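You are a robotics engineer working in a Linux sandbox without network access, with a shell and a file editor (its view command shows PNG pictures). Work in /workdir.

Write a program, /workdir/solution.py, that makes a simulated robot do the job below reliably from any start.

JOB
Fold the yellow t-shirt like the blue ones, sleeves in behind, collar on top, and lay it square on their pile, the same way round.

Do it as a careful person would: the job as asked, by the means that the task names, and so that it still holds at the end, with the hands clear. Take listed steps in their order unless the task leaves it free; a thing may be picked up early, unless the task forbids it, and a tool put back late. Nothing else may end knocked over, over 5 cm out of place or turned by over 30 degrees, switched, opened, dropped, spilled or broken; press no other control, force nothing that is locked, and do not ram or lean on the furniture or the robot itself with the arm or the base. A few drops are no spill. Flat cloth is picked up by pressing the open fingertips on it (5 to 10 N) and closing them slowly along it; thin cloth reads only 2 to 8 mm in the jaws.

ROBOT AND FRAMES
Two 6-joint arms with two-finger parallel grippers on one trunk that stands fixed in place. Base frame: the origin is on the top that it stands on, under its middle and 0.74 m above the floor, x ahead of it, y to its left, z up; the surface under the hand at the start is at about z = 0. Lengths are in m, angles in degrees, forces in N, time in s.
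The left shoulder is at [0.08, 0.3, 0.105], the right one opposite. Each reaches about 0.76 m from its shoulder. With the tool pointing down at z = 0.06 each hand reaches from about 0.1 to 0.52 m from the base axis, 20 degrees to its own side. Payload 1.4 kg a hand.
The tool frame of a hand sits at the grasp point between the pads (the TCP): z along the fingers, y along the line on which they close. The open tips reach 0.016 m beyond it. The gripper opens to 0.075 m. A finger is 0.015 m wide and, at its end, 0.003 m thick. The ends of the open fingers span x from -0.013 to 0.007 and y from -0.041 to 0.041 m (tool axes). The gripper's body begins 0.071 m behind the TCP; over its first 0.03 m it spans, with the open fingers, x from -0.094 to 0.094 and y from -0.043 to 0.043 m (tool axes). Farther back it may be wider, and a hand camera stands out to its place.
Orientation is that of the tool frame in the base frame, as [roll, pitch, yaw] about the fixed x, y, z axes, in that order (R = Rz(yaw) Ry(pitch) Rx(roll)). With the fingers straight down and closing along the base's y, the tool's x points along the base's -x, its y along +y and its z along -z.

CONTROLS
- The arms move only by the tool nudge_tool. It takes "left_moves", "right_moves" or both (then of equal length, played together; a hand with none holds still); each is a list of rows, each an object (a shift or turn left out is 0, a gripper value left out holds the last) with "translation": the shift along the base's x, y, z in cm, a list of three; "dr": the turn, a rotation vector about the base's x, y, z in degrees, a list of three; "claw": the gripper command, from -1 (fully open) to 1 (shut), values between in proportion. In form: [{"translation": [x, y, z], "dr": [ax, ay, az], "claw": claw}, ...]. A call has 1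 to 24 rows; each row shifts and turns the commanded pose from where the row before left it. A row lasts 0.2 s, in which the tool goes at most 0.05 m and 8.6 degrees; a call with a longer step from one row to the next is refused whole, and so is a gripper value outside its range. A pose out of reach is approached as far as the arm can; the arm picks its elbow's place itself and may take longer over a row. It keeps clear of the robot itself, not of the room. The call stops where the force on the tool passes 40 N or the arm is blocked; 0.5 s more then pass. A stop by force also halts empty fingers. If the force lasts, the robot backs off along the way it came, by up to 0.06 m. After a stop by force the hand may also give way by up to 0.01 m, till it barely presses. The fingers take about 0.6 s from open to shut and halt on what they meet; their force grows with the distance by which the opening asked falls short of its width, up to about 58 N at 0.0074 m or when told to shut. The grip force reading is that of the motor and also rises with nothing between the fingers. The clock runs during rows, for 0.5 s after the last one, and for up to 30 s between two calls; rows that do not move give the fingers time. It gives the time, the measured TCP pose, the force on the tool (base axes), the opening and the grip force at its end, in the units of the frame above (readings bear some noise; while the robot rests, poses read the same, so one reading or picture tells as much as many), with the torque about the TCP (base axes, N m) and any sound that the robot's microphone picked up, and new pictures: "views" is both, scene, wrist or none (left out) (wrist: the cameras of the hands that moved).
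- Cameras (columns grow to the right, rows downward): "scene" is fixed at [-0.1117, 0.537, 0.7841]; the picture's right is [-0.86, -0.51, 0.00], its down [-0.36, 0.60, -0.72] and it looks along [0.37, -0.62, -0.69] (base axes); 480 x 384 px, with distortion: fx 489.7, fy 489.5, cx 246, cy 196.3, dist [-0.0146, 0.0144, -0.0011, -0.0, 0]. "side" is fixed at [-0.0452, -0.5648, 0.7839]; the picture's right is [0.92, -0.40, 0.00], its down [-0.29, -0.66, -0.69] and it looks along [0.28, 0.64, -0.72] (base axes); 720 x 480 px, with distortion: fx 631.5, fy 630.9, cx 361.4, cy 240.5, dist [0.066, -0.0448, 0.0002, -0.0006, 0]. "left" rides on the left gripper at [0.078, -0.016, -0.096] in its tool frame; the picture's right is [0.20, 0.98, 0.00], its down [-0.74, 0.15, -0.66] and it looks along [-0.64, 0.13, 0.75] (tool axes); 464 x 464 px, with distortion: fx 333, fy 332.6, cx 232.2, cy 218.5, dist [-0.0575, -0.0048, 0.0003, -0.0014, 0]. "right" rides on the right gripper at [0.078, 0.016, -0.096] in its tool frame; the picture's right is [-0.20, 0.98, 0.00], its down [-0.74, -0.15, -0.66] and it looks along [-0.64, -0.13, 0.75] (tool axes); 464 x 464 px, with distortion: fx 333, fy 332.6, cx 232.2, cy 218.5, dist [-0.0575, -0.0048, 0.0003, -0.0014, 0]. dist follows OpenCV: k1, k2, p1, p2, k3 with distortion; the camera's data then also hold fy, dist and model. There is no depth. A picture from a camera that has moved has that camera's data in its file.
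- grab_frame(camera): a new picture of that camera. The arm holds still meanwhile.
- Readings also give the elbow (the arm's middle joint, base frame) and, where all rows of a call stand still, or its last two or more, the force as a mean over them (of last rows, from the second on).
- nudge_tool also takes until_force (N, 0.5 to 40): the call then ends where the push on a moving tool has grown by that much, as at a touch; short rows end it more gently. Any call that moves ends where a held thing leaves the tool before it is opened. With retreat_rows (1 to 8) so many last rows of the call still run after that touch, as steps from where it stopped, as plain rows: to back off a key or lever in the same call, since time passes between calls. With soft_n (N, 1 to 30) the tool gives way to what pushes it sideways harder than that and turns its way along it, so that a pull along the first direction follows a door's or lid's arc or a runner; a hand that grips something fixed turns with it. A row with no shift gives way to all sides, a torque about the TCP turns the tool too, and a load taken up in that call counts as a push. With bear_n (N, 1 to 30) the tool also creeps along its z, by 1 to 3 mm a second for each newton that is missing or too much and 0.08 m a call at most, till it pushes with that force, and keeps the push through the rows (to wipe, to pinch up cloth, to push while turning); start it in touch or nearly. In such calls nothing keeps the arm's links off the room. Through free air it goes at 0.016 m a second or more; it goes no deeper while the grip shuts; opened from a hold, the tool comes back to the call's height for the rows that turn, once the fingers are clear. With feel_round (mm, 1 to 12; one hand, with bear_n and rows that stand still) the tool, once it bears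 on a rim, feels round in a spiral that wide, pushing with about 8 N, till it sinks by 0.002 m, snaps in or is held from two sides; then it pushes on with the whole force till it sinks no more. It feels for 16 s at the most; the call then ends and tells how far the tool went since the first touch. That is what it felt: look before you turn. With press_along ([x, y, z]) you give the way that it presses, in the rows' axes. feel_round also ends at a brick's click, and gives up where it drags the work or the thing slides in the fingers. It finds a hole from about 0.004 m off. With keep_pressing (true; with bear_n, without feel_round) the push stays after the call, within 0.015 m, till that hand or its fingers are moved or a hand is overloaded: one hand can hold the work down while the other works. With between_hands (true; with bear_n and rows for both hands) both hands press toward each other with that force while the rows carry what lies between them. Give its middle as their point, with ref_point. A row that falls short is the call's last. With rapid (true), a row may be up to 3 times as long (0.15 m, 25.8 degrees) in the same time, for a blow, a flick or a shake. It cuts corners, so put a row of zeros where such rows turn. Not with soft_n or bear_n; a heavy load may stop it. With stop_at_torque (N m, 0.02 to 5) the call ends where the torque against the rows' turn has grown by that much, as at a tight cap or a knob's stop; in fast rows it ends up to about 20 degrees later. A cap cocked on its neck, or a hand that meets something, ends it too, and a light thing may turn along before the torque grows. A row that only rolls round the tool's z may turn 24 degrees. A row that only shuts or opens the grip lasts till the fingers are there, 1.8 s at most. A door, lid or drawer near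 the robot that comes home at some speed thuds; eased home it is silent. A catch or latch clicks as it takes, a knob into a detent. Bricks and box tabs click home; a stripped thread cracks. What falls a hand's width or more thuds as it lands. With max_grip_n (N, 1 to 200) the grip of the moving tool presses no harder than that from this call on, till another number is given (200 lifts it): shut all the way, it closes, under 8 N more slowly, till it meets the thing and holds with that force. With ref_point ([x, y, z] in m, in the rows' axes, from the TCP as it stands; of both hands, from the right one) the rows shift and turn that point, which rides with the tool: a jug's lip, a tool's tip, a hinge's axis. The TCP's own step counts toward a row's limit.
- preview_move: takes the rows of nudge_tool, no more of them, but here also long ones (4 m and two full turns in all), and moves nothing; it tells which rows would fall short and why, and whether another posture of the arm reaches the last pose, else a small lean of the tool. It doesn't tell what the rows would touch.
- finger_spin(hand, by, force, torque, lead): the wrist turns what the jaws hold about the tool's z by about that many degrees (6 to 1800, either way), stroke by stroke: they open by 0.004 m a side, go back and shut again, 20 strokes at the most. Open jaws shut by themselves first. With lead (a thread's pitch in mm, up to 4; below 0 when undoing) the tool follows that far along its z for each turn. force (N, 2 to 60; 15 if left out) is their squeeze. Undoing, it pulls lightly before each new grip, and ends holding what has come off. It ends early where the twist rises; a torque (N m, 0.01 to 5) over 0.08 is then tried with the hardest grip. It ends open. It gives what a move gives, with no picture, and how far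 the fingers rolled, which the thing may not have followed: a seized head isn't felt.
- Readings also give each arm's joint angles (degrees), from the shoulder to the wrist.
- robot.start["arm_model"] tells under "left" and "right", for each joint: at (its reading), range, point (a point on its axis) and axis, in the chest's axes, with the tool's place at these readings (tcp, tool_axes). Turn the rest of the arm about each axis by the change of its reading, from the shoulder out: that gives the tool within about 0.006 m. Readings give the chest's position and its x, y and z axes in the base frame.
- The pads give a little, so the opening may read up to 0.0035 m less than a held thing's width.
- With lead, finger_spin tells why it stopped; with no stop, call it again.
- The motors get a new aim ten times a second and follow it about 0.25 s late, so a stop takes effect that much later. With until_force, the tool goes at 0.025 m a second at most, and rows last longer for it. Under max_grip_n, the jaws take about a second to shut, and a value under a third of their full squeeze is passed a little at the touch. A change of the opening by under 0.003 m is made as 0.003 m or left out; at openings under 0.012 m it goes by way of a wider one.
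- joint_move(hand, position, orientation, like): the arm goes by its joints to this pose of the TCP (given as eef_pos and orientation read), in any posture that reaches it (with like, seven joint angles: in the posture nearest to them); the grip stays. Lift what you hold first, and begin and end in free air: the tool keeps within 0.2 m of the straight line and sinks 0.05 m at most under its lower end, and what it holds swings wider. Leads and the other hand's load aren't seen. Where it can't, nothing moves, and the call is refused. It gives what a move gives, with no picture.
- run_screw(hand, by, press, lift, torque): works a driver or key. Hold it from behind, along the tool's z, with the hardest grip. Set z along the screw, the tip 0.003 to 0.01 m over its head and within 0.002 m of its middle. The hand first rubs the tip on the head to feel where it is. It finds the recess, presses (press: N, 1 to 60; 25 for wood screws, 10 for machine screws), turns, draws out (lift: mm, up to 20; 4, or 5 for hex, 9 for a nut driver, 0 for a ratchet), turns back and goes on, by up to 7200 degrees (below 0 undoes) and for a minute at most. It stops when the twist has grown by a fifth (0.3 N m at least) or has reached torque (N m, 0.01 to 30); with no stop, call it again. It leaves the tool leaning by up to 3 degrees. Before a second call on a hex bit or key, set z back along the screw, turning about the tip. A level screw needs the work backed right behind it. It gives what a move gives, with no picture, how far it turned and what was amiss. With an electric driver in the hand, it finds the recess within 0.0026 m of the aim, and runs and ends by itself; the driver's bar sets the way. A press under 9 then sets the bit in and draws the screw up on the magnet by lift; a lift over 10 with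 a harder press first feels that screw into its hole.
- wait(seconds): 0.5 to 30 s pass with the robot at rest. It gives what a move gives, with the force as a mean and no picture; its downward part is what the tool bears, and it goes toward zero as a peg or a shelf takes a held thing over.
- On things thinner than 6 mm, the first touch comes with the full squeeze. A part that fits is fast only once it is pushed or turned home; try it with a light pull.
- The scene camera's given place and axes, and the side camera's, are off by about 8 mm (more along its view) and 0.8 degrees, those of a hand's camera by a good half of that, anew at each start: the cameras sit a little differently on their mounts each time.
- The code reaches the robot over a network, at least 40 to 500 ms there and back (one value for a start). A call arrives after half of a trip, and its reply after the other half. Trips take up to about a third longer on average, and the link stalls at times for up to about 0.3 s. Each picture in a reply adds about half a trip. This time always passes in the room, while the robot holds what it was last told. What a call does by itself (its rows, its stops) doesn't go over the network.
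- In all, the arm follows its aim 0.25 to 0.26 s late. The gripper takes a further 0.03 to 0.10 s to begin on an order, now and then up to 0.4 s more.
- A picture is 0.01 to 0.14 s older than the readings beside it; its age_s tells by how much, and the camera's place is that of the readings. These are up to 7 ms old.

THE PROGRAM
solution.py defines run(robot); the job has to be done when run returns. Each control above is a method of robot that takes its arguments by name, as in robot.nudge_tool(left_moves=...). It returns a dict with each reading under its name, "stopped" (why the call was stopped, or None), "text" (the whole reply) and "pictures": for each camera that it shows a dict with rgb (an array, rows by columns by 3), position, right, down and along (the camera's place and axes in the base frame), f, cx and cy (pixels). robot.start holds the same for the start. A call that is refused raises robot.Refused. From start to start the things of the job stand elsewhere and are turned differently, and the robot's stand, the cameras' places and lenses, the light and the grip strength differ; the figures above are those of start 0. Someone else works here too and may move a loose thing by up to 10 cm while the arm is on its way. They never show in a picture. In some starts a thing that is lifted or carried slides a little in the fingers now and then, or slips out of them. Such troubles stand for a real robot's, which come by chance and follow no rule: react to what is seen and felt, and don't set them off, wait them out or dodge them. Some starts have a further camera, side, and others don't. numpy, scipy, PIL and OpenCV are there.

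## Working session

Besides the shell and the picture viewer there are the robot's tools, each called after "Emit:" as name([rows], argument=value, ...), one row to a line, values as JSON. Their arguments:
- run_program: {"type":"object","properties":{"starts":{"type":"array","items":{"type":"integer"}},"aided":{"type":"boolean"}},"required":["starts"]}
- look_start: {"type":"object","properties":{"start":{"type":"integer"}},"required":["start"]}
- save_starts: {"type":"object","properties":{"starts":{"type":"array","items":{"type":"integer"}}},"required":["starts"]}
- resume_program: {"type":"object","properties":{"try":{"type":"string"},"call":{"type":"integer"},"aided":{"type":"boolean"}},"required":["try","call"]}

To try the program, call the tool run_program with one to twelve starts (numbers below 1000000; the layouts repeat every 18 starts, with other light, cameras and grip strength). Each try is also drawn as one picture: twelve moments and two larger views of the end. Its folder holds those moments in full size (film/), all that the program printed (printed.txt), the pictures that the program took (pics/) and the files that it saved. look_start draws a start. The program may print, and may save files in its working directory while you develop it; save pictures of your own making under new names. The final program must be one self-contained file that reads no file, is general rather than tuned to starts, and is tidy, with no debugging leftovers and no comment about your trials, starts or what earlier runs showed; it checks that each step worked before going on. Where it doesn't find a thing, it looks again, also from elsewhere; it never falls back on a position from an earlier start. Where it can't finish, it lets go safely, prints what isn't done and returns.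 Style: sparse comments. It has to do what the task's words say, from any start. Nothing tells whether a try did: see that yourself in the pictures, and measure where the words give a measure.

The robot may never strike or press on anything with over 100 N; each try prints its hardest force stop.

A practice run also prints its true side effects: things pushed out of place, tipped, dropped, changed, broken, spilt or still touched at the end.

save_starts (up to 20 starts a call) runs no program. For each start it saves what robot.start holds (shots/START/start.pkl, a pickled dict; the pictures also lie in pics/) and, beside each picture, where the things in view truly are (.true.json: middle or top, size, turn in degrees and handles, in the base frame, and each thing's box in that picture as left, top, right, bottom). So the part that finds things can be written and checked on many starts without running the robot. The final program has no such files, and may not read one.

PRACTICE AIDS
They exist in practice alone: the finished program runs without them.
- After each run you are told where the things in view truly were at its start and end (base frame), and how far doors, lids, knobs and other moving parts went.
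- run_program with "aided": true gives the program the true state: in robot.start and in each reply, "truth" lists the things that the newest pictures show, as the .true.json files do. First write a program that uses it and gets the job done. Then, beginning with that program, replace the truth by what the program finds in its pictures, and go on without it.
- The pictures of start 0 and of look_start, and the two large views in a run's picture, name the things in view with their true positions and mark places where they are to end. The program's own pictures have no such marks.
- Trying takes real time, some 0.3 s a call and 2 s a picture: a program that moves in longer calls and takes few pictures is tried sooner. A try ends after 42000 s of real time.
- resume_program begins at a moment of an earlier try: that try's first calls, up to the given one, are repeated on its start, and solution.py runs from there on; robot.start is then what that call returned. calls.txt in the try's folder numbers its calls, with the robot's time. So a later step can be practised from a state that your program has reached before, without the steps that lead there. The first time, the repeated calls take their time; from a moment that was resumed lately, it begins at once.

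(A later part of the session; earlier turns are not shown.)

```bash
cd /workdir; cat src/d_rig.py src/e_shirt.py
```

```text
# The robot. Postures are kept as true joint angles; the calibrated errors are taken off when commanding.

OPEN, SHUT = -1., 1.
BITE = .025


class Grasp:
    """A pinch at the cloth's edge, with one finger outside it and one on it."""

    def __init__(self, edge, inward):
        self.edge, self.inward, self.held = edge, inward, edge + BITE * inward


def rows_between(Q):
    """Shifts and turns of both hands from each posture to the next."""
    poses = [forward(h, Q[:, 6 * i:6 * i + 6]) for i, h in enumerate(HANDS)]
    return (np.array([np.diff(p, axis=0) for p, _, _ in poses]),
            np.array([Rot.from_matrix(R[1:] @ R[:-1].transpose(0, 2, 1)).as_rotvec(degrees=True) for _, R, _ in poses]))


def moves(Q, claws):
    return {h + '_moves': [dict(translation=(100 * d).tolist(), dr=w.tolist(), claw=float(np.clip(c, -1, 1)))
                           for d, w, c in zip(*rows)] for h, *rows in zip(HANDS, *rows_between(Q), np.transpose(claws))}


class Rig:
    def __init__(self, robot):
        self.robot, self.reply = robot, robot.start
        self.errors = {h: np.zeros(15) for h in HANDS}
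        self.claws = np.full(2, OPEN)
        self.pile, self.marks, self.adrift = None, None, False
        self.sync()
        self.lookouts = [self.overhead_postures(h) for h in HANDS]

    def offsets(self):
        return np.concatenate([JOINT_DOUBT * self.errors[h][:6] for h in HANDS])

    def readings(self):
        return np.concatenate([np.delete(self.reply[h + '_joint angles'], 2) for h in HANDS])

    def sync(self):
        self.commanded = self.readings()

    def posture(self):
        return self.commanded + self.offsets()

    def shift(self, h):
        return .004 * self.errors[h][6:9]

    def ground(self, p, spread=0.):
        """Height of what lies within `spread` of the places p, with a soft edge."""
        if self.pile is None:
            return 0 * p[..., 0]
        return Pile.HEIGHT * np.clip((spread + .008 - self.pile.outside(p)) / (.003 + .7 * spread), 0, 1)

    def hazard(self, edge, inward):
        """From 0 to 1 as the fingers of a pinch come near the pile's side or near other things."""
        gaps = np.array([self.pile.outside(edge + t * inward) for t in (-.014, .01, .031)])
        astride = np.minimum(hinge(.036 - gaps.min(0)), hinge(gaps[2] + .018)) / .012
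        return np.maximum(astride.clip(0, 1), lookup(self.clutter, edge))

    def reachable(self, Q):
        Q = np.vstack([self.commanded, Q - self.offsets()])
        Q = Q[np.unique(np.linspace(0, len(Q) - 1, 25).round().astype(int))]
        try:
            return 'short' not in self.robot.preview_move(**moves(Q, [self.claws] * 24))['text']
        except self.robot.Refused:
            return True

    def play(self, steps, views='none'):
        """Runs steps of (posture, claws, metres a row, least rows). False if the robot stopped on the way."""
        Q, claws = [self.commanded], [self.claws]
        for goal, grip, pace, count in steps:
            while True:
                part = np.linspace(Q[-1], goal - self.offsets(), count + 1)
                shifts, turns = rows_between(part)
                if dist(shifts, 0).max() <= pace and dist(turns, 0).max() <= 8.5:
                    break
                count += 1
            Q += list(part[1:])
            claws += list(np.linspace(claws[-1], claws[-1] if grip is None else grip, count + 1)[1:])
        for first in range(0, len(Q) - 1, 24):
            last = min(first + 24, len(Q) - 1)
            self.reply = self.robot.nudge_tool(views=views if last == len(Q) - 1 else 'none',
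                                               **moves(np.array(Q[first:last + 1]), claws[first + 1:last + 1]))
            self.commanded, self.claws = Q[last], claws[last]
            if self.reply['stopped'] or 'out of reach' in self.reply['text']:
                self.sync()
                self.adrift = True
                return False
        return True

    def route(self, goal, claws=None, margin=MARGIN):
        return [(q, claws, .049, 1) for q in transit(self.posture(), goal, self.ground, margin)]

    def pose_for_pictures(self, goal):
        return self.play(self.route(goal, [OPEN, OPEN]) + [(goal, None, .01, 2)], views='wrist')

    def let_go(self):
        """Opens both hands and lifts them clear."""
        self.play([(self.posture(), [OPEN, OPEN], .02, 1)])
        for _ in range(2):
            q = self.posture()
            keys = {h: np.array([key(at(p, max(p[2], .12)))]) for h, p in zip(HANDS, tips(q))}
            if self.play([(refine(q[None], keys, self.ground, .02, (q, None))[0][0], None, .025, 1)]):
                break

    def reset(self):
        """After a stop the commanded pose is in doubt, so it is set anew."""
        for i, h in enumerate(HANDS):
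            q = self.commanded[6 * i:6 * i + 6]
            p, R, _ = forward(h, q)
            try:
                self.reply = self.robot.joint_move(hand=h, position=p.tolist(), like=np.insert(q, 2, 0).tolist(),
                                                   orientation=Rot.from_matrix(R).as_euler('xyz', True).tolist())
            except self.robot.Refused:
                continue
        self.adrift = False

    def stops(self, h, grasp, path, sweep):
        """Places and jaw directions of one hand from above its pinch to above its release, and how firm each is."""
        z, (last, inward) = self.ground(grasp.held), path[-1]
        press = z - np.clip(.05 * dist(grasp.edge, foot(h)[:2]), .01, .02)
        a, b = (grasp.edge + t * grasp.inward for t in (.009, .021 if z else .014))
        out = at(-inward)
        last = at(last, max(last[2], *(self.ground(last + t * out, .02) + .008 for t in (-.02, .02, .06))))
        away = last + .04 * out + .002 * UP if sweep else last + .005 * out + .025 * UP
        pinch = [(at(a, z + .09), 0), (at(a, z + .028), 2), (at(a, press + .004), 2), (at(b, press), 2),
                 (at(b, z + .022), 0)]
        return ([(p, grasp.inward, firm) for p, firm in pinch] + [(*stop, 0) for stop in path[:-1]]
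                + [(last, inward, 1), (last + .004 * out, inward, 1), (away, inward, 0), (away + .09 * UP, inward, 0)])

    def plan(self, grasps, path, sweep=True):
        """Postures for pinching the cloth, taking it along the path and letting go. None if the arms can't."""
        stops = {h: self.stops(h, g, [stop[h] for stop in path], sweep) for h, g in grasps.items()}
        places = np.array([[stop[0] - self.shift(h) for stop in stops[h]] for h in stops])
        towards = places[::-1] - places
        close = len(grasps) == 2 and dist(towards[0, 3], 0) < .18
        keys = {h: [key(p, *stop[1:], lean=.3 * unit(d) - UP if close else None)
                    for stop, p, d in zip(stops[h], places[i], towards[i])] for i, h in enumerate(stops)}
        fine = np.arange(5, 4 + len(path))
        places = halved(places.transpose(1, 0, 2), fine)
        for margin in (MARGIN, .024):
            Q, cost = solve(keys, self.ground, margin, fine)
            miss = tips(Q)[:, [HANDS.index(h) for h in stops]] - places
            strain, miss = dist(miss[:, 0], miss[:, -1]).max(), dist(miss, 0).max(1)
            tilt = max(abs(forward(h, Q[3].reshape(2, 6)[HANDS.index(h)])[1][2, 1]) for h in grasps)
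            way_in = transit(self.posture(), Q[0], self.ground, margin)
            log('plan', {h: (g.edge, np.degrees(angle(g.inward)).round().item()) for h, g in grasps.items()}, 'margin', margin, 'cost %.0f clear %.3f %.3f tilt %.2f jump %.0f' % (cost, clearance(between(Q)), clearance(between(way_in)), tilt, abs(np.diff(Q, axis=0)).max()), 'miss %.3f at %d strain %.3f' % (miss.max(), miss.argmax(), strain))
            if (miss[[2, 3, -4]].max() > .005 or miss.max() > .04 or strain > (.012 if close else .025) or tilt > .13
                    or clearance(between(Q)) < 0):
                return None
            if self.reachable(np.vstack([way_in, Q[1:]])):
                return Q, margin
        return None

    def handle(self, hands, Q, margin, pace=.04, turn_back=False):
        """Carries out a plan. Gives the hands that kept their hold to the end, or None if a pinch caught nothing."""
        ready, shut = ([c if h in hands else OPEN for h in HANDS] for c in (-.2, SHUT))
        pinched = (self.play(self.route(Q[0], ready, margin) + [(Q[1], None, .04, 1)], views='wrist')
                   and self.play([(Q[2], None, .015, 1), (Q[3], shut, .01, 5), (Q[3] + .05 * (Q[4] - Q[3]), None, .01, 2),
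                                  (Q[4], None, .02, 1)], views='wrist'))
        if not pinched or self.holding(hands) != hands:
            log('MISSED')
            self.let_go()
            return None
        steps = [(q, None, pace, 1) for q in Q[5:-4]]
        steps += [(Q[-4], None, .02, 2), (Q[-3], ready, .01, 3), (Q[-2], None, .014, 1), (Q[-1], None, .04, 1)]
        if self.play(steps):
            return hands
        log('LOST')
        kept = self.holding(hands)
        done = dist(tips(Q[5:-3]), tips(self.posture())).sum(-1).argmin()
        self.claws = np.where([h in kept for h in HANDS], SHUT, OPEN)
        back = [(q, None, pace, 1) for q in Q[done + 4:3:-1]]
        if not self.play(back if turn_back else steps[done + 1:]) or turn_back:
            self.let_go()
        return kept if kept != hands else ()

    def holding(self, hands):
        return tuple(h for h in hands if .0008 < self.reply[h + '_opening'] < .02)

    def view(self, name):
        if name not in self.reply['pictures']:
            self.reply = self.robot.grab_frame(camera=name)
        view = View(name, self.reply)
        view.eye, view.axes = view.corrected(np.zeros(6), self.errors[name])
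        if self.marks:
            register(view, self.marks, self.errors[name])
        return view

    def overhead_postures(self, h):
        """Postures in which the hand's camera looks down from high up, with that camera's place and axes."""
        Q = np.array([(a, b, c, 80, d, e) for a, (b, c), d, e in product(
            range(-50, 61, 10), ((-38, 86), (-26, 82), (-12, 76), (3, 66), (17, 50)), range(42, 139, 8),
            (-108, -75, 75, 108))])
        view = View(h, self.robot.start)
        p0, R0, _ = forward(h, view.joints)
        p, R, joints = forward(h, Q)
        eyes, axes = p + R @ ((view.eye - p0) @ R0), view.axes @ R0 @ R.transpose(0, 2, 1)
        body = balls(p, R, joints)
        good = (eyes[:, 2] > .42) & (axes[:, 2, 2] < -.8) & (gaps_to_body(body).min(-1) > .03)
        return Q[good], eyes[good], axes[good], body[good], view

    def best_lookout(self, points, earlier):
        """The pair of overhead postures that adds most to what has been seen of the points."""
        ranked, now = [], self.posture().reshape(2, 6)
        counts = sum(lookup(v.overhead()[1], points) for v in earlier) + np.zeros(len(points))
        for (Q, eyes, axes, body, view), q in zip(self.lookouts, now):
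            d = at(points) - eyes[:, None]
            X = d @ axes.transpose(0, 2, 1)
            uv = (X[..., :2] / X[..., 2:].clip(.05) * view.lens[0] + view.lens[2:]).astype(int).clip(0, 463)
            free = np.pad(cv2.erode(view.open, np.ones((21, 21), np.uint8))[10:-10, 10:-10], 10)
            shown = free[uv[..., 1], uv[..., 0]] * (-unit(d)[..., 2])
            effort = abs(Q - q).max(-1) / 5000 + sum(hinge(.1 - dist(eyes, v.eye)) for v in earlier)
            top = np.argsort(effort - (shown / (1 + counts)).mean(-1))[:90]
            ranked.append((Q[top], shown[top], body[top], effort[top]))
        (Qa, a, body_a, effort_a), (Qb, b, body_b, effort_b) = ranked
        worth = (1 - np.exp(-1.5 * (counts + a[:, None] + b))).mean(-1) - effort_a[:, None] - effort_b
        worth -= gaps_between(body_a[:, None], body_b).min(-1) < .05
        i, j = np.unravel_index(worth.argmax(), worth.shape)
        return np.r_[Qa[i], Qb[j]]

    def look(self, region, earlier=()):
        """Two pictures from above that show as much as they can of the region."""
        stride = max(1, int(np.sqrt(region.sum() / 500)))
        points = GRID[::stride, ::stride][region[::stride, ::stride]]
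        for _ in range(3):
            if self.pose_for_pictures(self.best_lookout(points, earlier)):
                break
        views = [self.view(h) for h in HANDS]
        if self.adrift:
            self.reset()
        return views

    def survey(self):
        """Calibrates the arms and cameras, and finds the table and the pile."""
        views = [View(name, self.robot.start) for name in self.robot.start['pictures']]
        region = (dist(GRID, (.25, 0)) < .45) & (GRID[..., 0] > .06) & (GRID[..., 0] < .62)
        above = self.look(region)
        above += self.look(region, above)
        for y, jaws in ((.17, (1, .3)), (.2, (-.7, 1))):
            Q, _ = solve({h: [key((.27, y * s, .2), (jaws[0], jaws[1] * s), lean=(0, .35 * s, -1))]
                          for h, s in SIDE.items()}, self.ground, MARGIN)
            self.pose_for_pictures(Q[0])
            views += [self.view(h) for h in HANDS]
        self.errors = calibrate(views + above)
        self.marks = [np.concatenate(part) for part in zip(*map(landmarks, above))]
        self.table = table_top(views + above)
        self.clutter = morph(clutter(views + above), cv2.MORPH_DILATE, .03)
        for _ in range(4):
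            pile = Pile(above, self.table)
            if pile.whole:
                self.pile = pile
                return above
            above += self.look(morph(pile.mask, cv2.MORPH_DILATE, .12) if pile.mask.any() else self.table, above)
        raise Unfinished('the pile of blue t-shirts was not found')


# The t-shirt. Its own coordinates run across from the middle and up from the hem.

HALF = np.array([(.143, 0), (.143, .215), (.185, .205), (.228, .285), (.125, .348), (.048, .383), (0, .372)])
OUTLINE = np.vstack([HALF, HALF[-2::-1] * (-1, 1)])
BODY = np.delete(OUTLINE, [2, 3, 9, 10], 0)
CENTRE = np.array([0, .19])
HEM_CORNER, CUFF, PRINT = HALF[0], HALF[3], np.array([0, .232])
POINTS = {(name, s): (HALF[i] * (s, 1), unit(inward) * (s, 1)) for s in (1, -1) for name, i, inward in (
    ('hem', 0, (-1, 1)), ('cuff', 3, (-7, -2)), ('shoulder', 4, (-1, -2)), ('neck', 5, (0, -1)))}
SHEET = np.array([.33, 0])


def along(polygon, step):
    ends = np.vstack([polygon, polygon[:1]])
    run = np.r_[0, np.cumsum(dist(ends[1:], ends[:-1]))]
    return np.stack([np.interp(np.arange(0, run[-1], step), run, c) for c in ends.T], -1)


def rim(mask):
    contours = cv2.findContours(mask.astype(np.uint8), cv2.RETR_EXTERNAL, cv2.CHAIN_APPROX_NONE)[0]
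    return ORIGIN + CELL * max(contours, key=len)[:, 0, ::-1]


def rotated(p, a):
    c, s = np.cos(a), np.sin(a)
    return np.stack([c * p[..., 0] - s * p[..., 1], s * p[..., 0] + c * p[..., 1]], -1)


def mirrored(p, on, normal):
    return p - 2 * ((p - on) @ normal) * normal


IN_SHIRT, IN_BODY = (depth_in(fill(polygon - CENTRE + SHEET)) for polygon in (OUTLINE, BODY))
STITCHES = np.vstack([along(OUTLINE, .03), OUTLINE]) - CENTRE
BULKS = GRID[::20, ::20][IN_SHIRT[::20, ::20] > 0] - SHEET
SURE = np.where(lookup(IN_BODY, STITCHES + SHEET) > -.015, 1, .5)


def cover(p, normal, offset):
    """How far inside the cloth from the other side of a fold a point of the t-shirt lies."""
    p = p - CENTRE
    return lookup(IN_SHIRT, p - 2 * (p @ normal - offset) * normal + SHEET)


def exposure(p, normal, offset):
    return .02 if abs((p - CENTRE) @ normal - offset) < .03 else -cover(p, normal, offset)


class Shape:
    """What the cameras show of the t-shirt from above, and how each point of its rim could be pinched."""

    def __init__(self, rig, views, height=None):
        maps = [Colours(v, height or rig.ground(GRID) + .005) for v in views]
        self.seen = sum(m.seen for m in maps)
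        votes = sum((m.yellow > .22) & m.seen for m in maps)
        against = sum((m.yellow <= .22) & (m.light > 3.1) & m.seen for m in maps)
        mask = (votes > 0) & (against <= self.seen // 4) & morph(rig.table, cv2.MORPH_DILATE, .1)
        mask = largest(morph(morph(mask, cv2.MORPH_OPEN, .002), cv2.MORPH_CLOSE, .004))
        self.mask = ndimage.binary_fill_holes(mask)
        self.points, self.depth = GRID[self.mask], depth_in(self.mask)
        self.area = len(self.points) * CELL ** 2
        self.hidden = (self.seen == 0) & (self.depth > -.01)
        red = sum((m.red > .5) & (m.light > 2.8) & m.seen for m in maps) > .3 * self.seen
        self.print = GRID[morph(red & (self.depth > .002), cv2.MORPH_OPEN, .002)]
        blue = (sum((m.blue > 0) & m.seen for m in maps) > .3 * self.seen) & (rig.pile.outside(GRID) > .02)
        self.printed = len(self.print) > 25 or morph(blue & (self.depth > .01), cv2.MORPH_OPEN, .002).sum() > 15
        plain = [m.seen & (self.depth > .012) & (m.yellow > .22) for m in maps]
        shading = sum(abs(blur(m.light, 1.5, k) - blur(m.light, 6, k)) * k for m, k in zip(maps, plain))
        self.wrinkles = shading.sum() / (np.sum(plain) + 1)
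        if self.area:
            self.rim, self.middle = rim(self.mask), self.points.mean(0)
            soft = blur(self.mask, 10)
            self.bluntness = lookup(soft, self.rim)
            self.inward = unit(lookup(np.stack(np.gradient(soft), -1), self.rim))
            self.risk, self.deeper = .1 * rig.hazard(self.rim, self.inward), 0.

    def shun(self, places):
        for p in places:
            self.risk += .03 * (dist(self.rim, p) < .025)

    def grasp(self, cost, bias=0.):
        """The pinch at the point of the rim that costs least."""
        i = (cost + self.risk).argmin()
        inward = unit(self.inward[i] + bias)
        return Grasp(self.rim[i] + self.deeper * inward, inward)

    def grasp_tip(self, near, out, within=.04, bias=0.):
        """The pinch near a place at the point that stands out farthest in a direction."""
        return self.grasp(2 * hinge(dist(self.rim, near) - within) - (self.rim - near) @ out, bias)


class Lie:
    """The t-shirt's outline, shrunk by wrinkles and with at most one fold, fitted to a shape."""

    def __init__(self, shape, anchors=()):
        self.shape, rng = shape, np.random.default_rng(0)
        self.edge = shape.rim[np.linspace(0, len(shape.rim) - 1, 56).astype(int)]
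        self.anchors = list(anchors) + ([(PRINT, shape.print.mean(0))] if len(shape.print) > 25 else [])
        turns = np.radians(range(0, 360, 12))
        X = np.array([(0, 0, a, b, d, .97, .97) for a, b, d in product(turns, turns, (0, .03, .06, .09, .12, .16))]
                     + [(0, 0, a, 0, .3, s, s) for a in turns for s in (.88, .97)])
        seeds = []
        for x in X[np.argsort(self.misfit(X, .03))[:600]]:
            if all(abs(wrap(x[2] - x[3] - s[2] + s[3])) > .4 or abs(x[4] - s[4]) > .05 for s in seeds):
                seeds.append(x)
        X = np.array(seeds[:24])
        for spread in .88 ** np.arange(28):
            trials = X[:, None] + spread * rng.normal(size=(len(X), 60, 7)) * (.012, .012, .12, .15, .018, .025, .025)
            trials[:, 0] = X
            cost = self.misfit(trials, .015 + .015 * spread)
            X = trials[np.arange(len(X)), cost.argmin(1)][np.argsort(cost.min(1))[:max(4, int(34 * spread))]]
        self.error = self.misfit(X[0], .015)
        self.origin, self.turn, self.normal, self.offset, self.size = (a[0] for a in self.unpack(X[0]))
        self.flap = ((BULKS * self.size) @ self.normal > self.offset).mean()
        self.unfolded = self.flap < .12
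        self.offset = .3 if self.unfolded else self.offset
        self.known = self.error < .012 + .1 * hinge(shape.area - .07) and shape.area > .056
        v = heading(self.turn + np.pi / 2)
        self.frame = upright(self.origin - v * CENTRE[1] * self.size[1], v)

    def unpack(self, X):
        X = X[..., None, :]
        normal, offset, turn, size = heading(X[..., 3]), X[..., 4], X[..., 2] - X[..., 3], X[..., 5:]
        beyond = dot(BULKS, normal) - offset
        alone = 1 - .5 * (lookup(IN_SHIRT, BULKS - 2 * beyond[..., None] * normal + SHEET) > 0)
        middle = ((BULKS - 2 * hinge(beyond)[..., None] * normal) * alone[..., None]).sum(-2) / alone.sum(-1)[..., None]
        return self.shape.middle + X[..., :2] - rotated(middle[..., None, :], turn), turn, normal, offset, size

    def misfit(self, X, scale):
        origin, turn, normal, offset, size = self.unpack(X)

        def laid(p):
            p = p * size
            return origin + rotated(p - 2 * hinge(dot(p, normal) - offset)[..., None] * normal, turn)

        def loss(e):
            return np.log1p((e / scale) ** 2).mean(-1)

        p = rotated(self.edge - origin, -turn)
        room = offset - dot(p, normal)
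        both = p / size + SHEET, (p + 2 * room[..., None] * normal) / size + SHEET
        shirt, body = (np.minimum(room, np.maximum(*(lookup(f, q) for q in both))) for f in (IN_SHIRT, IN_BODY))
        total = loss(np.maximum(hinge(-shirt) + .5 * hinge(shirt), body)) + loss(.11 * (size[..., 0, :] - 1))
        total += loss(hinge(-lookup(self.shape.depth, laid(STITCHES))) * SURE)
        if self.anchors:
            own, places = np.moveaxis(self.anchors, 1, 0)
            total += .15 * np.minimum(*(loss(hinge(dist(laid(own * (s, 1) - CENTRE), places) - .03)) for s in (1, -1)))
        return scale * np.sqrt(total)

    def place(self, p):
        p = (p - CENTRE) * self.size
        return self.origin + rotated(p - 2 * hinge(p @ self.normal - self.offset)[..., None] * self.normal, self.turn)

    def roughness(self):
        """Under 1 if the t-shirt lies flat enough to be folded."""
        return max(self.error / .0085, self.flap / .07, self.shape.wrinkles / .038, (.118 - self.shape.area) / .012,
                   (1 - self.size.min()) / .06)

    def face(self):
        """1 if the main part lies front up, -1 if front down, 0 if that can't be told."""
        beyond = (PRINT - CENTRE) @ self.normal - self.offset
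        if abs(beyond) < .03 or not self.shape.printed and cover(PRINT, self.normal, self.offset) > -.015:
            return 0
        return (1 if self.shape.printed else -1) * (1 if beyond < 0 else -1)

    def grasp(self, name):
        """A grasp at a named point, the point of the t-shirt that it holds and the doubt of that; None if not free."""
        own, inward = POINTS[name]
        place = self.place(own)
        grasp = self.shape.grasp_tip(place, unit(place - self.place(own + .01 * inward)))
        off, held = dist(grasp.edge, place), own + BITE * inward
        if off > .06 or exposure(own + .015 * inward, self.normal, self.offset) < .01:
            return None
        slip = rotated(grasp.held - self.place(held), -self.turn)
        if (held - CENTRE) @ self.normal > self.offset:
            slip = mirrored(slip, 0, self.normal)
        slip = slip - inward * min(slip @ inward, 0)
        return grasp, held + (.9 if self.unfolded else .5) * slip, (300 if self.unfolded else 100) * hinge(off - .015)


class Box:
    """The rectangle that folded cloth fills, with a frame on the middle of the edge opposite the collar."""

    def __init__(self, shape, way):
        self.shape = shape
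        self.middle, self.way, self.size = fit_box(shape.points, way)
        self.frame = upright(self.middle - self.way * self.size[1] / 2, self.way)
        self.filled = shape.area / self.size.prod()
        self.jut = (abs(upright(self.middle, self.way).own(shape.rim)) - self.size / 2).max()

    def roughness(self, size):
        """Under 1 if the cloth fills a rectangle of about this size with nothing sticking out."""
        return max(*abs(self.size - size) / .024, (1 - self.filled) / .11, self.jut / .015)

    def grasps(self, apart):
        """Two pinches side by side on the lower edge."""
        u, v = self.frame.own(self.shape.points).T
        return [Grasp(self.frame((x, v[abs(u - x) < .008].min(initial=.03) + self.shape.deeper)), self.way)
                for x in (apart / 2, -apart / 2)]
```

```bash
cd /workdir; cat src/f_job.py
```

```text
# The job: spread the t-shirt face down, fold in both sides, fold the hem up, turn it over onto the pile.

FOLDS = .08, .089
PACKET = np.array([.178, .196])
PAIR = .132


class Untidy(Exception):
    """The cloth doesn't lie as the next step needs it, so it has to be spread anew."""


def lay_frames():
    """Every way to lay a held edge down: its middle, its direction from right to left, and the way the cloth trails."""
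    x, y, a, s = (g.ravel() for g in np.meshgrid(np.arange(.06, .6, .02), np.arange(-.44, .45, .02),
                                                 np.radians(np.arange(-30, 211, 10)), (1, -1)))
    return Frame(np.c_[x, y], heading(a), s[:, None] * across(heading(a)))


def best_frames(frames, cost):
    """The cheapest frames, each clearly apart from those before it."""
    limit, cost = cost.min() + 25, cost.copy()
    for _ in range(4):
        i = cost.argmin()
        if cost[i] < limit:
            yield i
        cost[dist(frames.origin, frames.origin[i]) + .2 * dist(frames.v, frames.v[i]) < .06] = np.inf


def nearby(origin, v, reach, turn):
    """Frames shifted and turned a little from this one, and how far each has moved."""
    x, y, a = (g.ravel() for g in np.meshgrid(*(np.linspace(-d, d, n) for d, n in ((reach, 31), (reach, 31), (turn, 21)))))
    return upright(origin + np.c_[x, y], rotated(v, a)), dist(np.c_[x, y, .15 * a], 0)


def lattice(width, first, last):
    return list(product(np.linspace(-.5, .5, 5) * width, np.linspace(first, last, 7)))


def side_fold(s):
    """A point of the line on which one side is folded in, and that line's outward normal."""
    return np.array([s * FOLDS[0], 0]), unit((s * .365, FOLDS[0] - FOLDS[1]))


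def swing(start, end):
    """How far the line from the right hand to the left one turns without the arms crossing."""
    return wrap(angle(end) - np.pi / 2) - wrap(angle(start) - np.pi / 2)


def assignments(grasps, *later):
    """The ways to share the grasps among the hands, the easiest first."""
    stations = [([g.held for g in grasps], [g.inward for g in grasps]), *later]
    costs = {hands: sum(holding_cost(hands, *s) for s in stations)
             + sum(dist(g.held, foot(h)[:2]) for h, g in zip(hands, grasps)) for hands in choices(len(grasps))}
    return [{h: grasps[hands.index(h)] for h in HANDS if h in hands}
            for hands in sorted(costs, key=costs.get) if costs[hands] < min(costs.values()) + 20]


class Job:
    def __init__(self, robot):
        self.rig = Rig(robot)
        self.shape, self.kept, self.place = None, None, np.array([.3, 0])
        self.anchors, self.released, self.shunned = [], [], []
        self.moves = self.misses = self.drapes = 0

    def observe(self, radius=.28, height=None):
        rig = self.rig
        views = rig.look(dist(GRID, self.place) < radius)
        for _ in range(6):
            shape = Shape(rig, views, height)
            if shape.area < .01:
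                region = rig.table
            elif len(views) == 2:
                region = shape.depth > -.04
            elif shape.hidden.sum() > 25 and len(views) < 8:
                region = morph(shape.hidden, cv2.MORPH_DILATE, .025)
            else:
                break
            views += rig.look(region, views)
        else:
            raise Unfinished('the yellow t-shirt was not found')
        self.shape, self.place = shape, shape.middle
        shape.deeper = .008 * min(self.misses, 2)
        shape.shun(self.shunned)
        self.follow_pile(views)
        note(self, views, shape)

    def follow_pile(self, views):
        """Measures the pile anew; if it is partly hidden, only where it shows to have been moved."""
        pile, seen = self.rig.pile, Pile(views, self.rig.table, self.rig.pile.way)
        if seen.whole and abs(seen.size - pile.size).max() < .02 and seen.outside(self.shape.rim).min() > .004:
            pile.middle, pile.way = seen.middle, seen.way
            log('PILE', seen.middle, seen.way, seen.size)
        elif (seen.mask & (abs(pile.outside(GRID) - .07) < .05)).sum() * CELL ** 2 > .001:
            bare = (self.shape.seen > 0) & ~morph(seen.mask | self.shape.mask, cv2.MORPH_DILATE, .006)
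            field, (frames, moved) = blur(1. * seen.mask - bare, 3), nearby(pile.middle, pile.way, .12, .5)
            points = pile.size * list(product(np.linspace(-.47, .47, 12), repeat=2))
            best = (np.mean([lookup(field, frames(p)) for p in points], 0) - .3 * moved).argmax()
            log('PILE MOVED', pile.middle, frames.origin[best], pile.way, frames.v[best])
            pile.middle, pile.way = frames.origin[best], frames.v[best]

    def act(self, options, sweep=True, **style):
        """Carries out the first option of (grasps, path) that the arms can reach. Its number, or None."""
        for number, (grasps, path) in enumerate(options):
            plan = self.rig.plan(grasps, path, sweep)
            if plan:
                break
        else:
            return None
        if self.moves >= MOST_MOVES:
            raise Unfinished('the t-shirt could not be folded neatly and stacked')
        self.moves += 1
        self.kept = self.rig.handle(tuple(grasps), *plan, **style)
        if self.kept is None:
            self.misses += 1
            self.shunned += [g.edge for g in grasps.values()] * (self.misses > 2)
        else:
            self.misses, self.shunned = 0, []
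            self.released = [path[-1][h][0][:2] for h in self.kept]
        return number

    # Choosing the place on the table.

    def floor(self, frame, points):
        """How unfit the table is under these points."""
        rig = self.rig
        field = blur(600 * hinge(.01 - depth_in(rig.table)) + 25 * rig.ground(GRID, .015) / Pile.HEIGHT
                     + 40 * (TO_STAND < 0) + 150 * rig.clutter, 4)
        return np.mean([lookup(field, frame(p)) for p in points], 0)

    def folding_cost(self, shirt):
        """How hard it is to fold a t-shirt that lies in this frame and to bring it to the pile."""
        cost = 3 * self.floor(shirt, lattice(.2, -.03, .4)) + self.floor(
            shirt, [p * (s, 1) for s in (1, -1) for p in (*HALF[:5], np.array([.143, .1]), np.array([.17, .28]))])
        for s in (1, -1):
            ends = [POINTS[name, s][0] - (s * BITE, 0) for name in ('hem', 'cuff')]
            cost = cost + easiest(([shirt(p) for p in ends], [shirt.u] * 2),
                                  ([shirt(mirrored(p, *side_fold(s))) for p in ends], [shirt.u] * 2))
            cost = cost + sum(np.clip((.08 - self.rig.pile.outside(shirt(p))) / .01, 0, 5) for p in ends)
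        pairs = [[shirt((s * PAIR / 2, v)) for s in (1, -1)] for v in (.01, .34, .19)]
        cost = cost + easiest(*((pair, [shirt.v] * 2) for pair in pairs[:2]))
        return cost + np.minimum(*(self.carrying_cost(hands, pairs[2], shirt.v, True) for hands in choices(2)))

    def carrying_cost(self, hands, places, way, flip):
        pile = self.rig.pile
        ends, above = ([upright(pile.middle, pile.way)((s * PAIR / 2 * (-1 if flip else 1), v)) for s in (1, -1)]
                       for v in (-.085, .14))
        landing = {c: sum(holding_cost(c, p, [pile.way] * 2) for p in (ends, above)) / 3 for c in choices(2)}
        cost = holding_cost(hands, places, [way] * 2) + landing[hands] - min(landing.values())
        turn = swing(*((a - b) * SIDE[hands[0]] for a, b in (places, ends)))
        return cost + turn ** 2 + sum(wrist_turn(h, a, way, b, turn) for h, a, b in zip(hands, places, ends))

    def laying_cost(self, frames, grasps, span, length):
        jaws = [frames.direction((-SIDE[h] * span, .4)) for h in grasps]
        ends = [frames((SIDE[h] * span / 2, 0)) for h in grasps]
        cost = sum(holding_cost(tuple(grasps), [p - t * unit(d) for p, d in zip(ends, jaws)], jaws) for t in (0, .04)) / 2
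        starts = [p + (length + .05) * frames.v for p in ends]
        for h, p in zip(grasps, starts):
            r = dist(p, foot(h)[:2])
            cost += (hinge(r - .58) / .03) ** 2 + (hinge(.24 - r) / .03) ** 2 + (hinge(.07 - p[:, 0]) / .03) ** 2
        if len(grasps) == 2:
            cost += crossing_cost(*starts) + .3 * swing(grasps['left'].held - grasps['right'].held, frames.u) ** 2
        return cost

    # Spreading.

    def laying_path(self, grasps, span, length, frame):
        """Lifts the cloth till it hangs free, then draws it down onto the table."""
        two = len(grasps) == 2
        middle = np.mean([g.held for g in grasps.values()], 0)
        half = (grasps['left'].held - grasps['right'].held) / 2 if two else 0 * frame.u
        turn = swing(half, frame.u) * two
        start, top, path = frame((0, length + .05)), length + .03, []

        def add(m, z, t):
            arm = heading(angle(half) + turn * t) * (dist(half, 0) * (1 - t) + span / 2 * t)
            path.append({})
            for h, g in grasps.items():
                goal = frame.direction((-.7 * SIDE[h] * two, 1))
                twist = turn + wrap(angle(goal) - angle(g.inward) - turn, np.pi)
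                jaws, p = rotated(g.inward, twist * t), m + SIDE[h] * arm
                path[-1][h] = at(p, max(z, self.rig.ground(p, .03) + .01)), jaws * np.sign(jaws @ goal if z < .02 else 1)

        for t in np.linspace(0, 1, 6)[1:]:
            add(middle + (start - middle) * t ** 1.5, .05 + (top - .05) * min(1, 1.25 * t), t)
        for t in np.linspace(0, 1, 6)[1:]:
            add(start + (frame((0, .045)) - start) * t, top + (.035 - top) * t, 1)
        add(frame.origin, .01, 1)
        return path

    def lay(self, grasps, span, length, frames, cost):
        """Lays the cloth down in the best frame that the arms can reach. That frame's number, or None."""
        best = list(best_frames(frames, cost))
        number = self.act((grasps, self.laying_path(grasps, span, length, frames[i])) for i in best)
        if number is None:
            return None
        if self.kept:
            self.place = frames[best[number]]((0, length / 2))
        if self.kept is not None:
            self.drapes = self.drapes + 1 if len(grasps) == len(self.kept) == 1 else 0
        return best[number]

    def lay_out(self, grasps, span, length):
        """Lays the cloth where both hands can get at its corners."""
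        frames = lay_frames()
        cost = self.floor(frames, lattice(max(.17, .85 * span), .01, length))
        cost += 1.5 * dist(frames((0, length / 2)), (.27, 0))
        pairs = [[(s * (span / 2 + .02), 0), (s * .115, .275)] for s in (1, -1)] if span else [[(0, 0), (0, length)]]
        for pair in pairs:
            cost += easiest(([frames(p) for p in pair], [None] * 2))
            cost += sum(np.clip((.07 - self.rig.pile.outside(frames(p))) / .01, 0, 4) for p in pair) / len(pairs)
        log('LAY', 'span %.3f cost %.1f' % (span, cost.min()))
        return any(self.lay(hands, span, length, frames, cost + self.laying_cost(frames, hands, span, length)) is not None
                   for hands in assignments(grasps))

    def pinching_cost(self, found):
        grasps = [g for g, _, _ in found]
        return easiest(([g.held for g in grasps], [g.inward for g in grasps])) + sum(
            doubt + 15 * self.rig.hazard(g.edge, g.inward) + 3 * any(dist(g.edge, p) < .06 for p in self.released)
            + 10 * any(dist(g.edge, p) < .03 for p in self.shunned) for g, _, doubt in found)

    def hang_by_side(self, lie, insistence):
        """Hangs the t-shirt from one side's hem corner and cuff, and lays it down, face down if it can."""
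        frames, plans = lay_frames(), []
        for s in (1, -1):
            found = [lie.grasp((name, s)) for name in ('hem', 'cuff')]
            if not all(found):
                continue
            (first, hem, _), (second, cuff, _) = found
            grasps = assignments([first, second])[0]
            line = unit(cuff - hem) * (1 if grasps['left'] is second else -1)
            own = Frame((hem + cuff) / 2, line, across(line) * np.sign(across(line) @ (CENTRE - hem)))
            shirts = Frame(frames(own.own(np.zeros(2))), *(frames.direction(own.own(own.origin + d)) for d in np.eye(2)))
            cost = self.laying_cost(frames, grasps, dist(hem, cuff), .41) + self.folding_cost(shirts)
            cost += self.pinching_cost(found) + insistence * (dot(across(shirts.u), shirts.v) * lie.face() > 0)
            plans.append((cost, grasps, hem, cuff, shirts))
        for cost, grasps, hem, cuff, shirts in sorted(plans, key=lambda plan: plan[0].min()):
            log('SIDE LAY cost %.1f span %.3f face' % (cost.min(), dist(hem, cuff)), lie.face(), hem, cuff)
            i = self.lay(grasps, dist(hem, cuff), .41, frames, cost) if cost.min() < 150 else None
            if i is not None:
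                if self.kept == HANDS:
                    self.anchors = [(p, shirts[i](p)) for p in (hem, cuff)]
                return True
        return False

    def hang_by_pair(self, lie):
        """Hangs the t-shirt from two known points, such that one side's hem corner and cuff come to lie free."""
        options = []
        for found in combinations([g for g in map(lie.grasp, POINTS) if g], 2):
            (first, a, _), (second, b, _) = found
            normal = across(unit(b - a))
            free = max(min(exposure(POINTS[name, s][0], normal, (a - CENTRE) @ normal) for name in ('hem', 'cuff'))
                       for s in (1, -1))
            cost = self.pinching_cost(found) + 12 * all(
                any(dist(g.edge, p) < .05 for p in self.released) for g in (first, second))
            if dist(a, b) > .22 and free > .012 and cost < 25:
                length = abs((OUTLINE - a) @ normal).max()
                options.append((cost - 100 * min(free, .05), [first, second], min(dist(a, b), .425), length))
        log('PAIR', len(options))
        return any(self.lay_out(*option[1:]) for option in sorted(options, key=lambda o: o[0])[:2])

    def hang_by_tips(self):
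        """The end that hangs lowest is a corner, and what hangs lowest from a corner is the one opposite."""
        shape, released = self.shape, self.released
        cost = .3 * shape.bluntness + .004 * np.minimum(*(reach_cost(h, shape.rim) for h in HANDS))
        if len(released) == 1:
            ends = [shape.grasp(cost + s * dist(shape.rim, released[0])) for s in (1, -1)]
            length = dist(ends[0].edge, ends[1].edge)
            log('TIPS', 'length %.3f' % length)
            if length > (.35 if self.drapes > 1 else .395) and self.pinching_cost([(g, 0, 0) for g in ends]) < 30:
                if self.lay_out(ends, min(length - .008, .425), .27):
                    return
            if self.drapes < 3:
                cost = cost - dist(shape.rim, released[0])
            else:
                released, self.drapes = [g.edge for g in ends], 0
        if len(released) == 2:
            aside = abs((shape.rim - released[0]) @ across(unit(released[1] - released[0])))
            cost = cost - aside + sum(hinge(.12 - dist(shape.rim, p)) for p in released)
        for _ in range(6):
            grasp = shape.grasp(cost)
            if self.lay_out([grasp], 0, .44):
                return
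            cost = cost + (dist(shape.rim, grasp.edge) < .05)
        raise Unfinished('the yellow t-shirt is out of reach')

    def spread(self):
        """Works on till the t-shirt lies flat and face down, and gives its frame."""
        lays, smooth = 0, False
        while True:
            lie, self.anchors = Lie(self.shape, self.anchors), []
            log('LIE area %.3f error %.1f flap %.2f wrinkles %.0f rough %.2f size' % (self.shape.area, 1000 * lie.error, lie.flap, 1000 * self.shape.wrinkles, lie.roughness()), lie.size, 'print', len(self.shape.print), 'face', lie.face())
            if lie.face() < 0 and lie.unfolded and lie.roughness() < 1 + .15 * hinge(lays - 1):
                log('FOLDING COST', self.folding_cost(lie.frame))
                if self.folding_cost(lie.frame) < 90 + 20 * lays:
                    return lie
            if lie.known and lays < 5 and self.hang_by_side(lie, 15 + 15 * lays):
                lays += self.kept is not None
            elif not (lie.known and lays < 5 and self.hang_by_pair(lie)):
                self.hang_by_tips()
                lays = min(lays, 2)
            self.observe()

    # Folding.

    def folding_path(self, grasps, on, normal, height):
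        """Takes the grasped points over a line, to their mirror images."""
        path = []
        for t in np.linspace(0, 1, 7)[1:]:
            path.append({})
            for h, g in grasps.items():
                d, goal = (g.held - on) @ normal, mirrored(g.inward, 0, normal)
                p, jaws = g.held - 2 * t * d * normal, rotated(g.inward, t * wrap(angle(goal) - angle(g.inward), np.pi))
                z = max(self.rig.ground(g.held) * (1 - t), self.rig.ground(p, .02)) + height + .9 * d * np.sin(np.pi * t)
                path[-1][h] = at(p, z), jaws * np.sign(jaws @ goal if t == 1 else 1)
        return path

    def fold_over(self, grasps, on, normal, height):
        ends = [mirrored(g.held, on, normal) for g in grasps], [mirrored(g.inward, 0, normal) for g in grasps]
        if self.act(((hands, self.folding_path(hands, on, normal, height)) for hands in assignments(grasps, ends)),
                    pace=.025) is None:
            raise Untidy('a fold is out of reach')

    def follow(self, shirt, kept):
        """The t-shirt's frame, shifted so that a part of its rim that wasn't handled lies on the rim again."""
        frames, moved = nearby(shirt(CENTRE), shirt.v, .04, .15)
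        misfit = np.mean([np.log1p((lookup(self.shape.depth, frames(p - CENTRE)) / .006) ** 2) for p in kept], 0)
        best = (misfit + 4 * moved).argmin()
        log('FOLLOW', shirt.own(frames.origin[best]) - CENTRE, 'turn %.2f misfit %.2f' % (frames.v[best] @ shirt.u, misfit[best]))
        if misfit[best] > 1.2:
            raise Untidy('the t-shirt has shifted')
        return upright(frames[best](-CENTRE), frames.v[best])

    def fold_side(self, shirt, size, s, height):
        for tries in range(4):
            on, normal = side_fold(s)
            on, normal = shirt(on), shirt.direction(normal)
            tips = [self.shape.grasp_tip(shirt(POINTS[name, s][0] * size), shirt.direction(out), .055, -.6 * normal)
                    for name, out in (('hem', (s * .75, -.66)), ('cuff', (s * .96, .27)))]
            tips = [g for g in tips if (g.edge - on) @ normal > (.035 if tries else .02)]
            if not tips:
                return shirt
            if tries == 3:
                raise Untidy('a side does not stay folded')
            rim = shirt.own(self.shape.rim[::5])
            log('FOLD SIDE', s, [shirt.own(g.edge) for g in tips])
            self.fold_over(tips, on, normal, height)
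            self.observe(.26, .008)
            shirt = self.follow(shirt, rim[s * rim[:, 0] < .05])

    def fold_in_half(self, way):
        for _ in range(4):
            box = Box(self.shape, way)
            log('BOX', box.size, 'filled %.2f jut %.3f wrinkles %.0f' % (box.filled, box.jut, 1000 * self.shape.wrinkles))
            if box.size[1] < .3:
                return box
            if box.roughness((.17, box.size[1].clip(.36, .38))) > 1.6:
                break
            log('HALF')
            self.fold_over(box.grasps(PAIR - .004), box.frame((0, box.size[1] - .21)), -box.way, .02)
            self.place = box.frame((0, .26))
            self.observe(.22, .014)
        raise Untidy('the sides are not folded straight')

    def fold(self, lie):
        shirt = lie.frame
        first = min((1, -1), key=lambda s: min((dist(shirt((s * .15, .15)), p) for p in self.released), default=0))
        shirt = self.fold_side(shirt, lie.size, first, .011)
        shirt = self.fold_side(shirt, lie.size, -first, .018)
        return self.fold_in_half(shirt.v)

    # Stacking.

    def carrying_path(self, grasps, box, flip):
        """Peels the folded edge up till the cloth hangs free, then draws it down onto the pile, collar last to land."""
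        way, top, hang = self.rig.pile.way, Pile.HEIGHT, box.size[1] - BITE
        target = upright(self.rig.pile.middle - way * (box.size[1] / 2 + BITE - .014), way)
        held = np.array([g.held for g in grasps.values()])
        ends = np.array([target(box.frame.own(p) * (-1 if flip else 1, 1)) for p in held])
        turn, middle, end = swing(held[0] - held[1], ends[0] - ends[1]), held.mean(0), ends.mean(0)
        lifted, start, z = middle + .8 * hang * box.way, end + (hang + .06) * way, self.rig.ground(middle) + .02
        high = top + hang + .035
        stops = [(middle + (lifted - middle) * t ** 1.3, z + (high - z) * t, 0) for t in (.25, .5, .75, 1)]
        stops += [(lifted + (start - lifted) * t, high, t) for t in np.linspace(0, 1, 6)[1:]]
        stops += [(start + (end + .05 * way - start) * t, high + (top + .045 - high) * t, 1) for t in (.33, .67, 1)]
        path = [{h: (at(m + rotated(p - middle, turn * t), z), rotated(box.way, turn * t)) for h, p in zip(grasps, held)}
                for m, z, t in stops]
        return path + [{h: (at(p, top + .016), way) for h, p in zip(grasps, ends)}]

    def carry(self, box):
        grasps, flip = box.grasps(np.clip(box.size[0] - .036, PAIR, .15)), not self.shape.printed
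        costs = {hands: self.carrying_cost(hands, [g.held for g in grasps], box.way, flip) for hands in choices(2)}
        options = [{h: grasps[hands.index(h)] for h in HANDS} for hands in sorted(costs, key=costs.get)]
        log('CARRY', flip, costs)
        if self.act(((hands, self.carrying_path(hands, box, flip)) for hands in options), VARIANT['sweep'],
                    pace=.025, turn_back=True) is None:
            raise Untidy('the pile is out of reach from here')
        return self.kept == HANDS

    def misplacement(self, box):
        """Under 1 if the folded cloth lies square on the pile."""
        pile = self.rig.pile
        offset = abs(upright(pile.middle, pile.way).own(box.middle)) + abs(box.size - PACKET) / 2
        return max(offset.max() / .021, abs(wrap(angle(box.way) - angle(pile.way))) / .15)

    def stack(self, box):
        rig = self.rig
        for _ in range(4):
            if box.roughness(PACKET) > 1.5:
                break
            on_pile = rig.pile.outside(box.middle) < 0
            if not on_pile:
                region = rig.pile.outside(GRID) < .05
                views = rig.look(region)
                self.follow_pile(views + rig.look(region, views))
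            carried = self.carry(box)
            self.place = rig.pile.middle if carried else box.middle
            self.observe(.2, .014 + Pile.HEIGHT * (carried or on_pile))
            box = Box(self.shape, rig.pile.way if carried else box.way)
            log('ON PILE', upright(rig.pile.middle, rig.pile.way).own(box.middle), box.size, 'turn %.0f filled %.2f jut %.3f wrinkles %.0f' % (np.degrees(wrap(angle(box.way) - angle(rig.pile.way))), box.filled, box.jut, 1000 * self.shape.wrinkles), 'rough %.2f mis %.2f' % (box.roughness(PACKET), self.misplacement(box)), 'print', len(self.shape.print) and box.frame.own(self.shape.print.mean(0)))
            if self.shape.printed and max(box.roughness(PACKET), self.misplacement(box)) < 1 and good_enough(self):
                return
        raise Untidy('the folded t-shirt is not neat')

    def work(self):
        shape = Shape(self.rig, self.rig.survey())
        self.place = shape.middle if shape.area else self.place
        self.observe(.2)
        while True:
            try:
                return self.stack(self.fold(self.spread()))
            except Untidy as why:
                log('UNTIDY', why)
                if self.moves > MOST_MOVES - 8:
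                    raise Unfinished(why)
                self.released, self.drapes = [], 0
                self.observe(.22)
```

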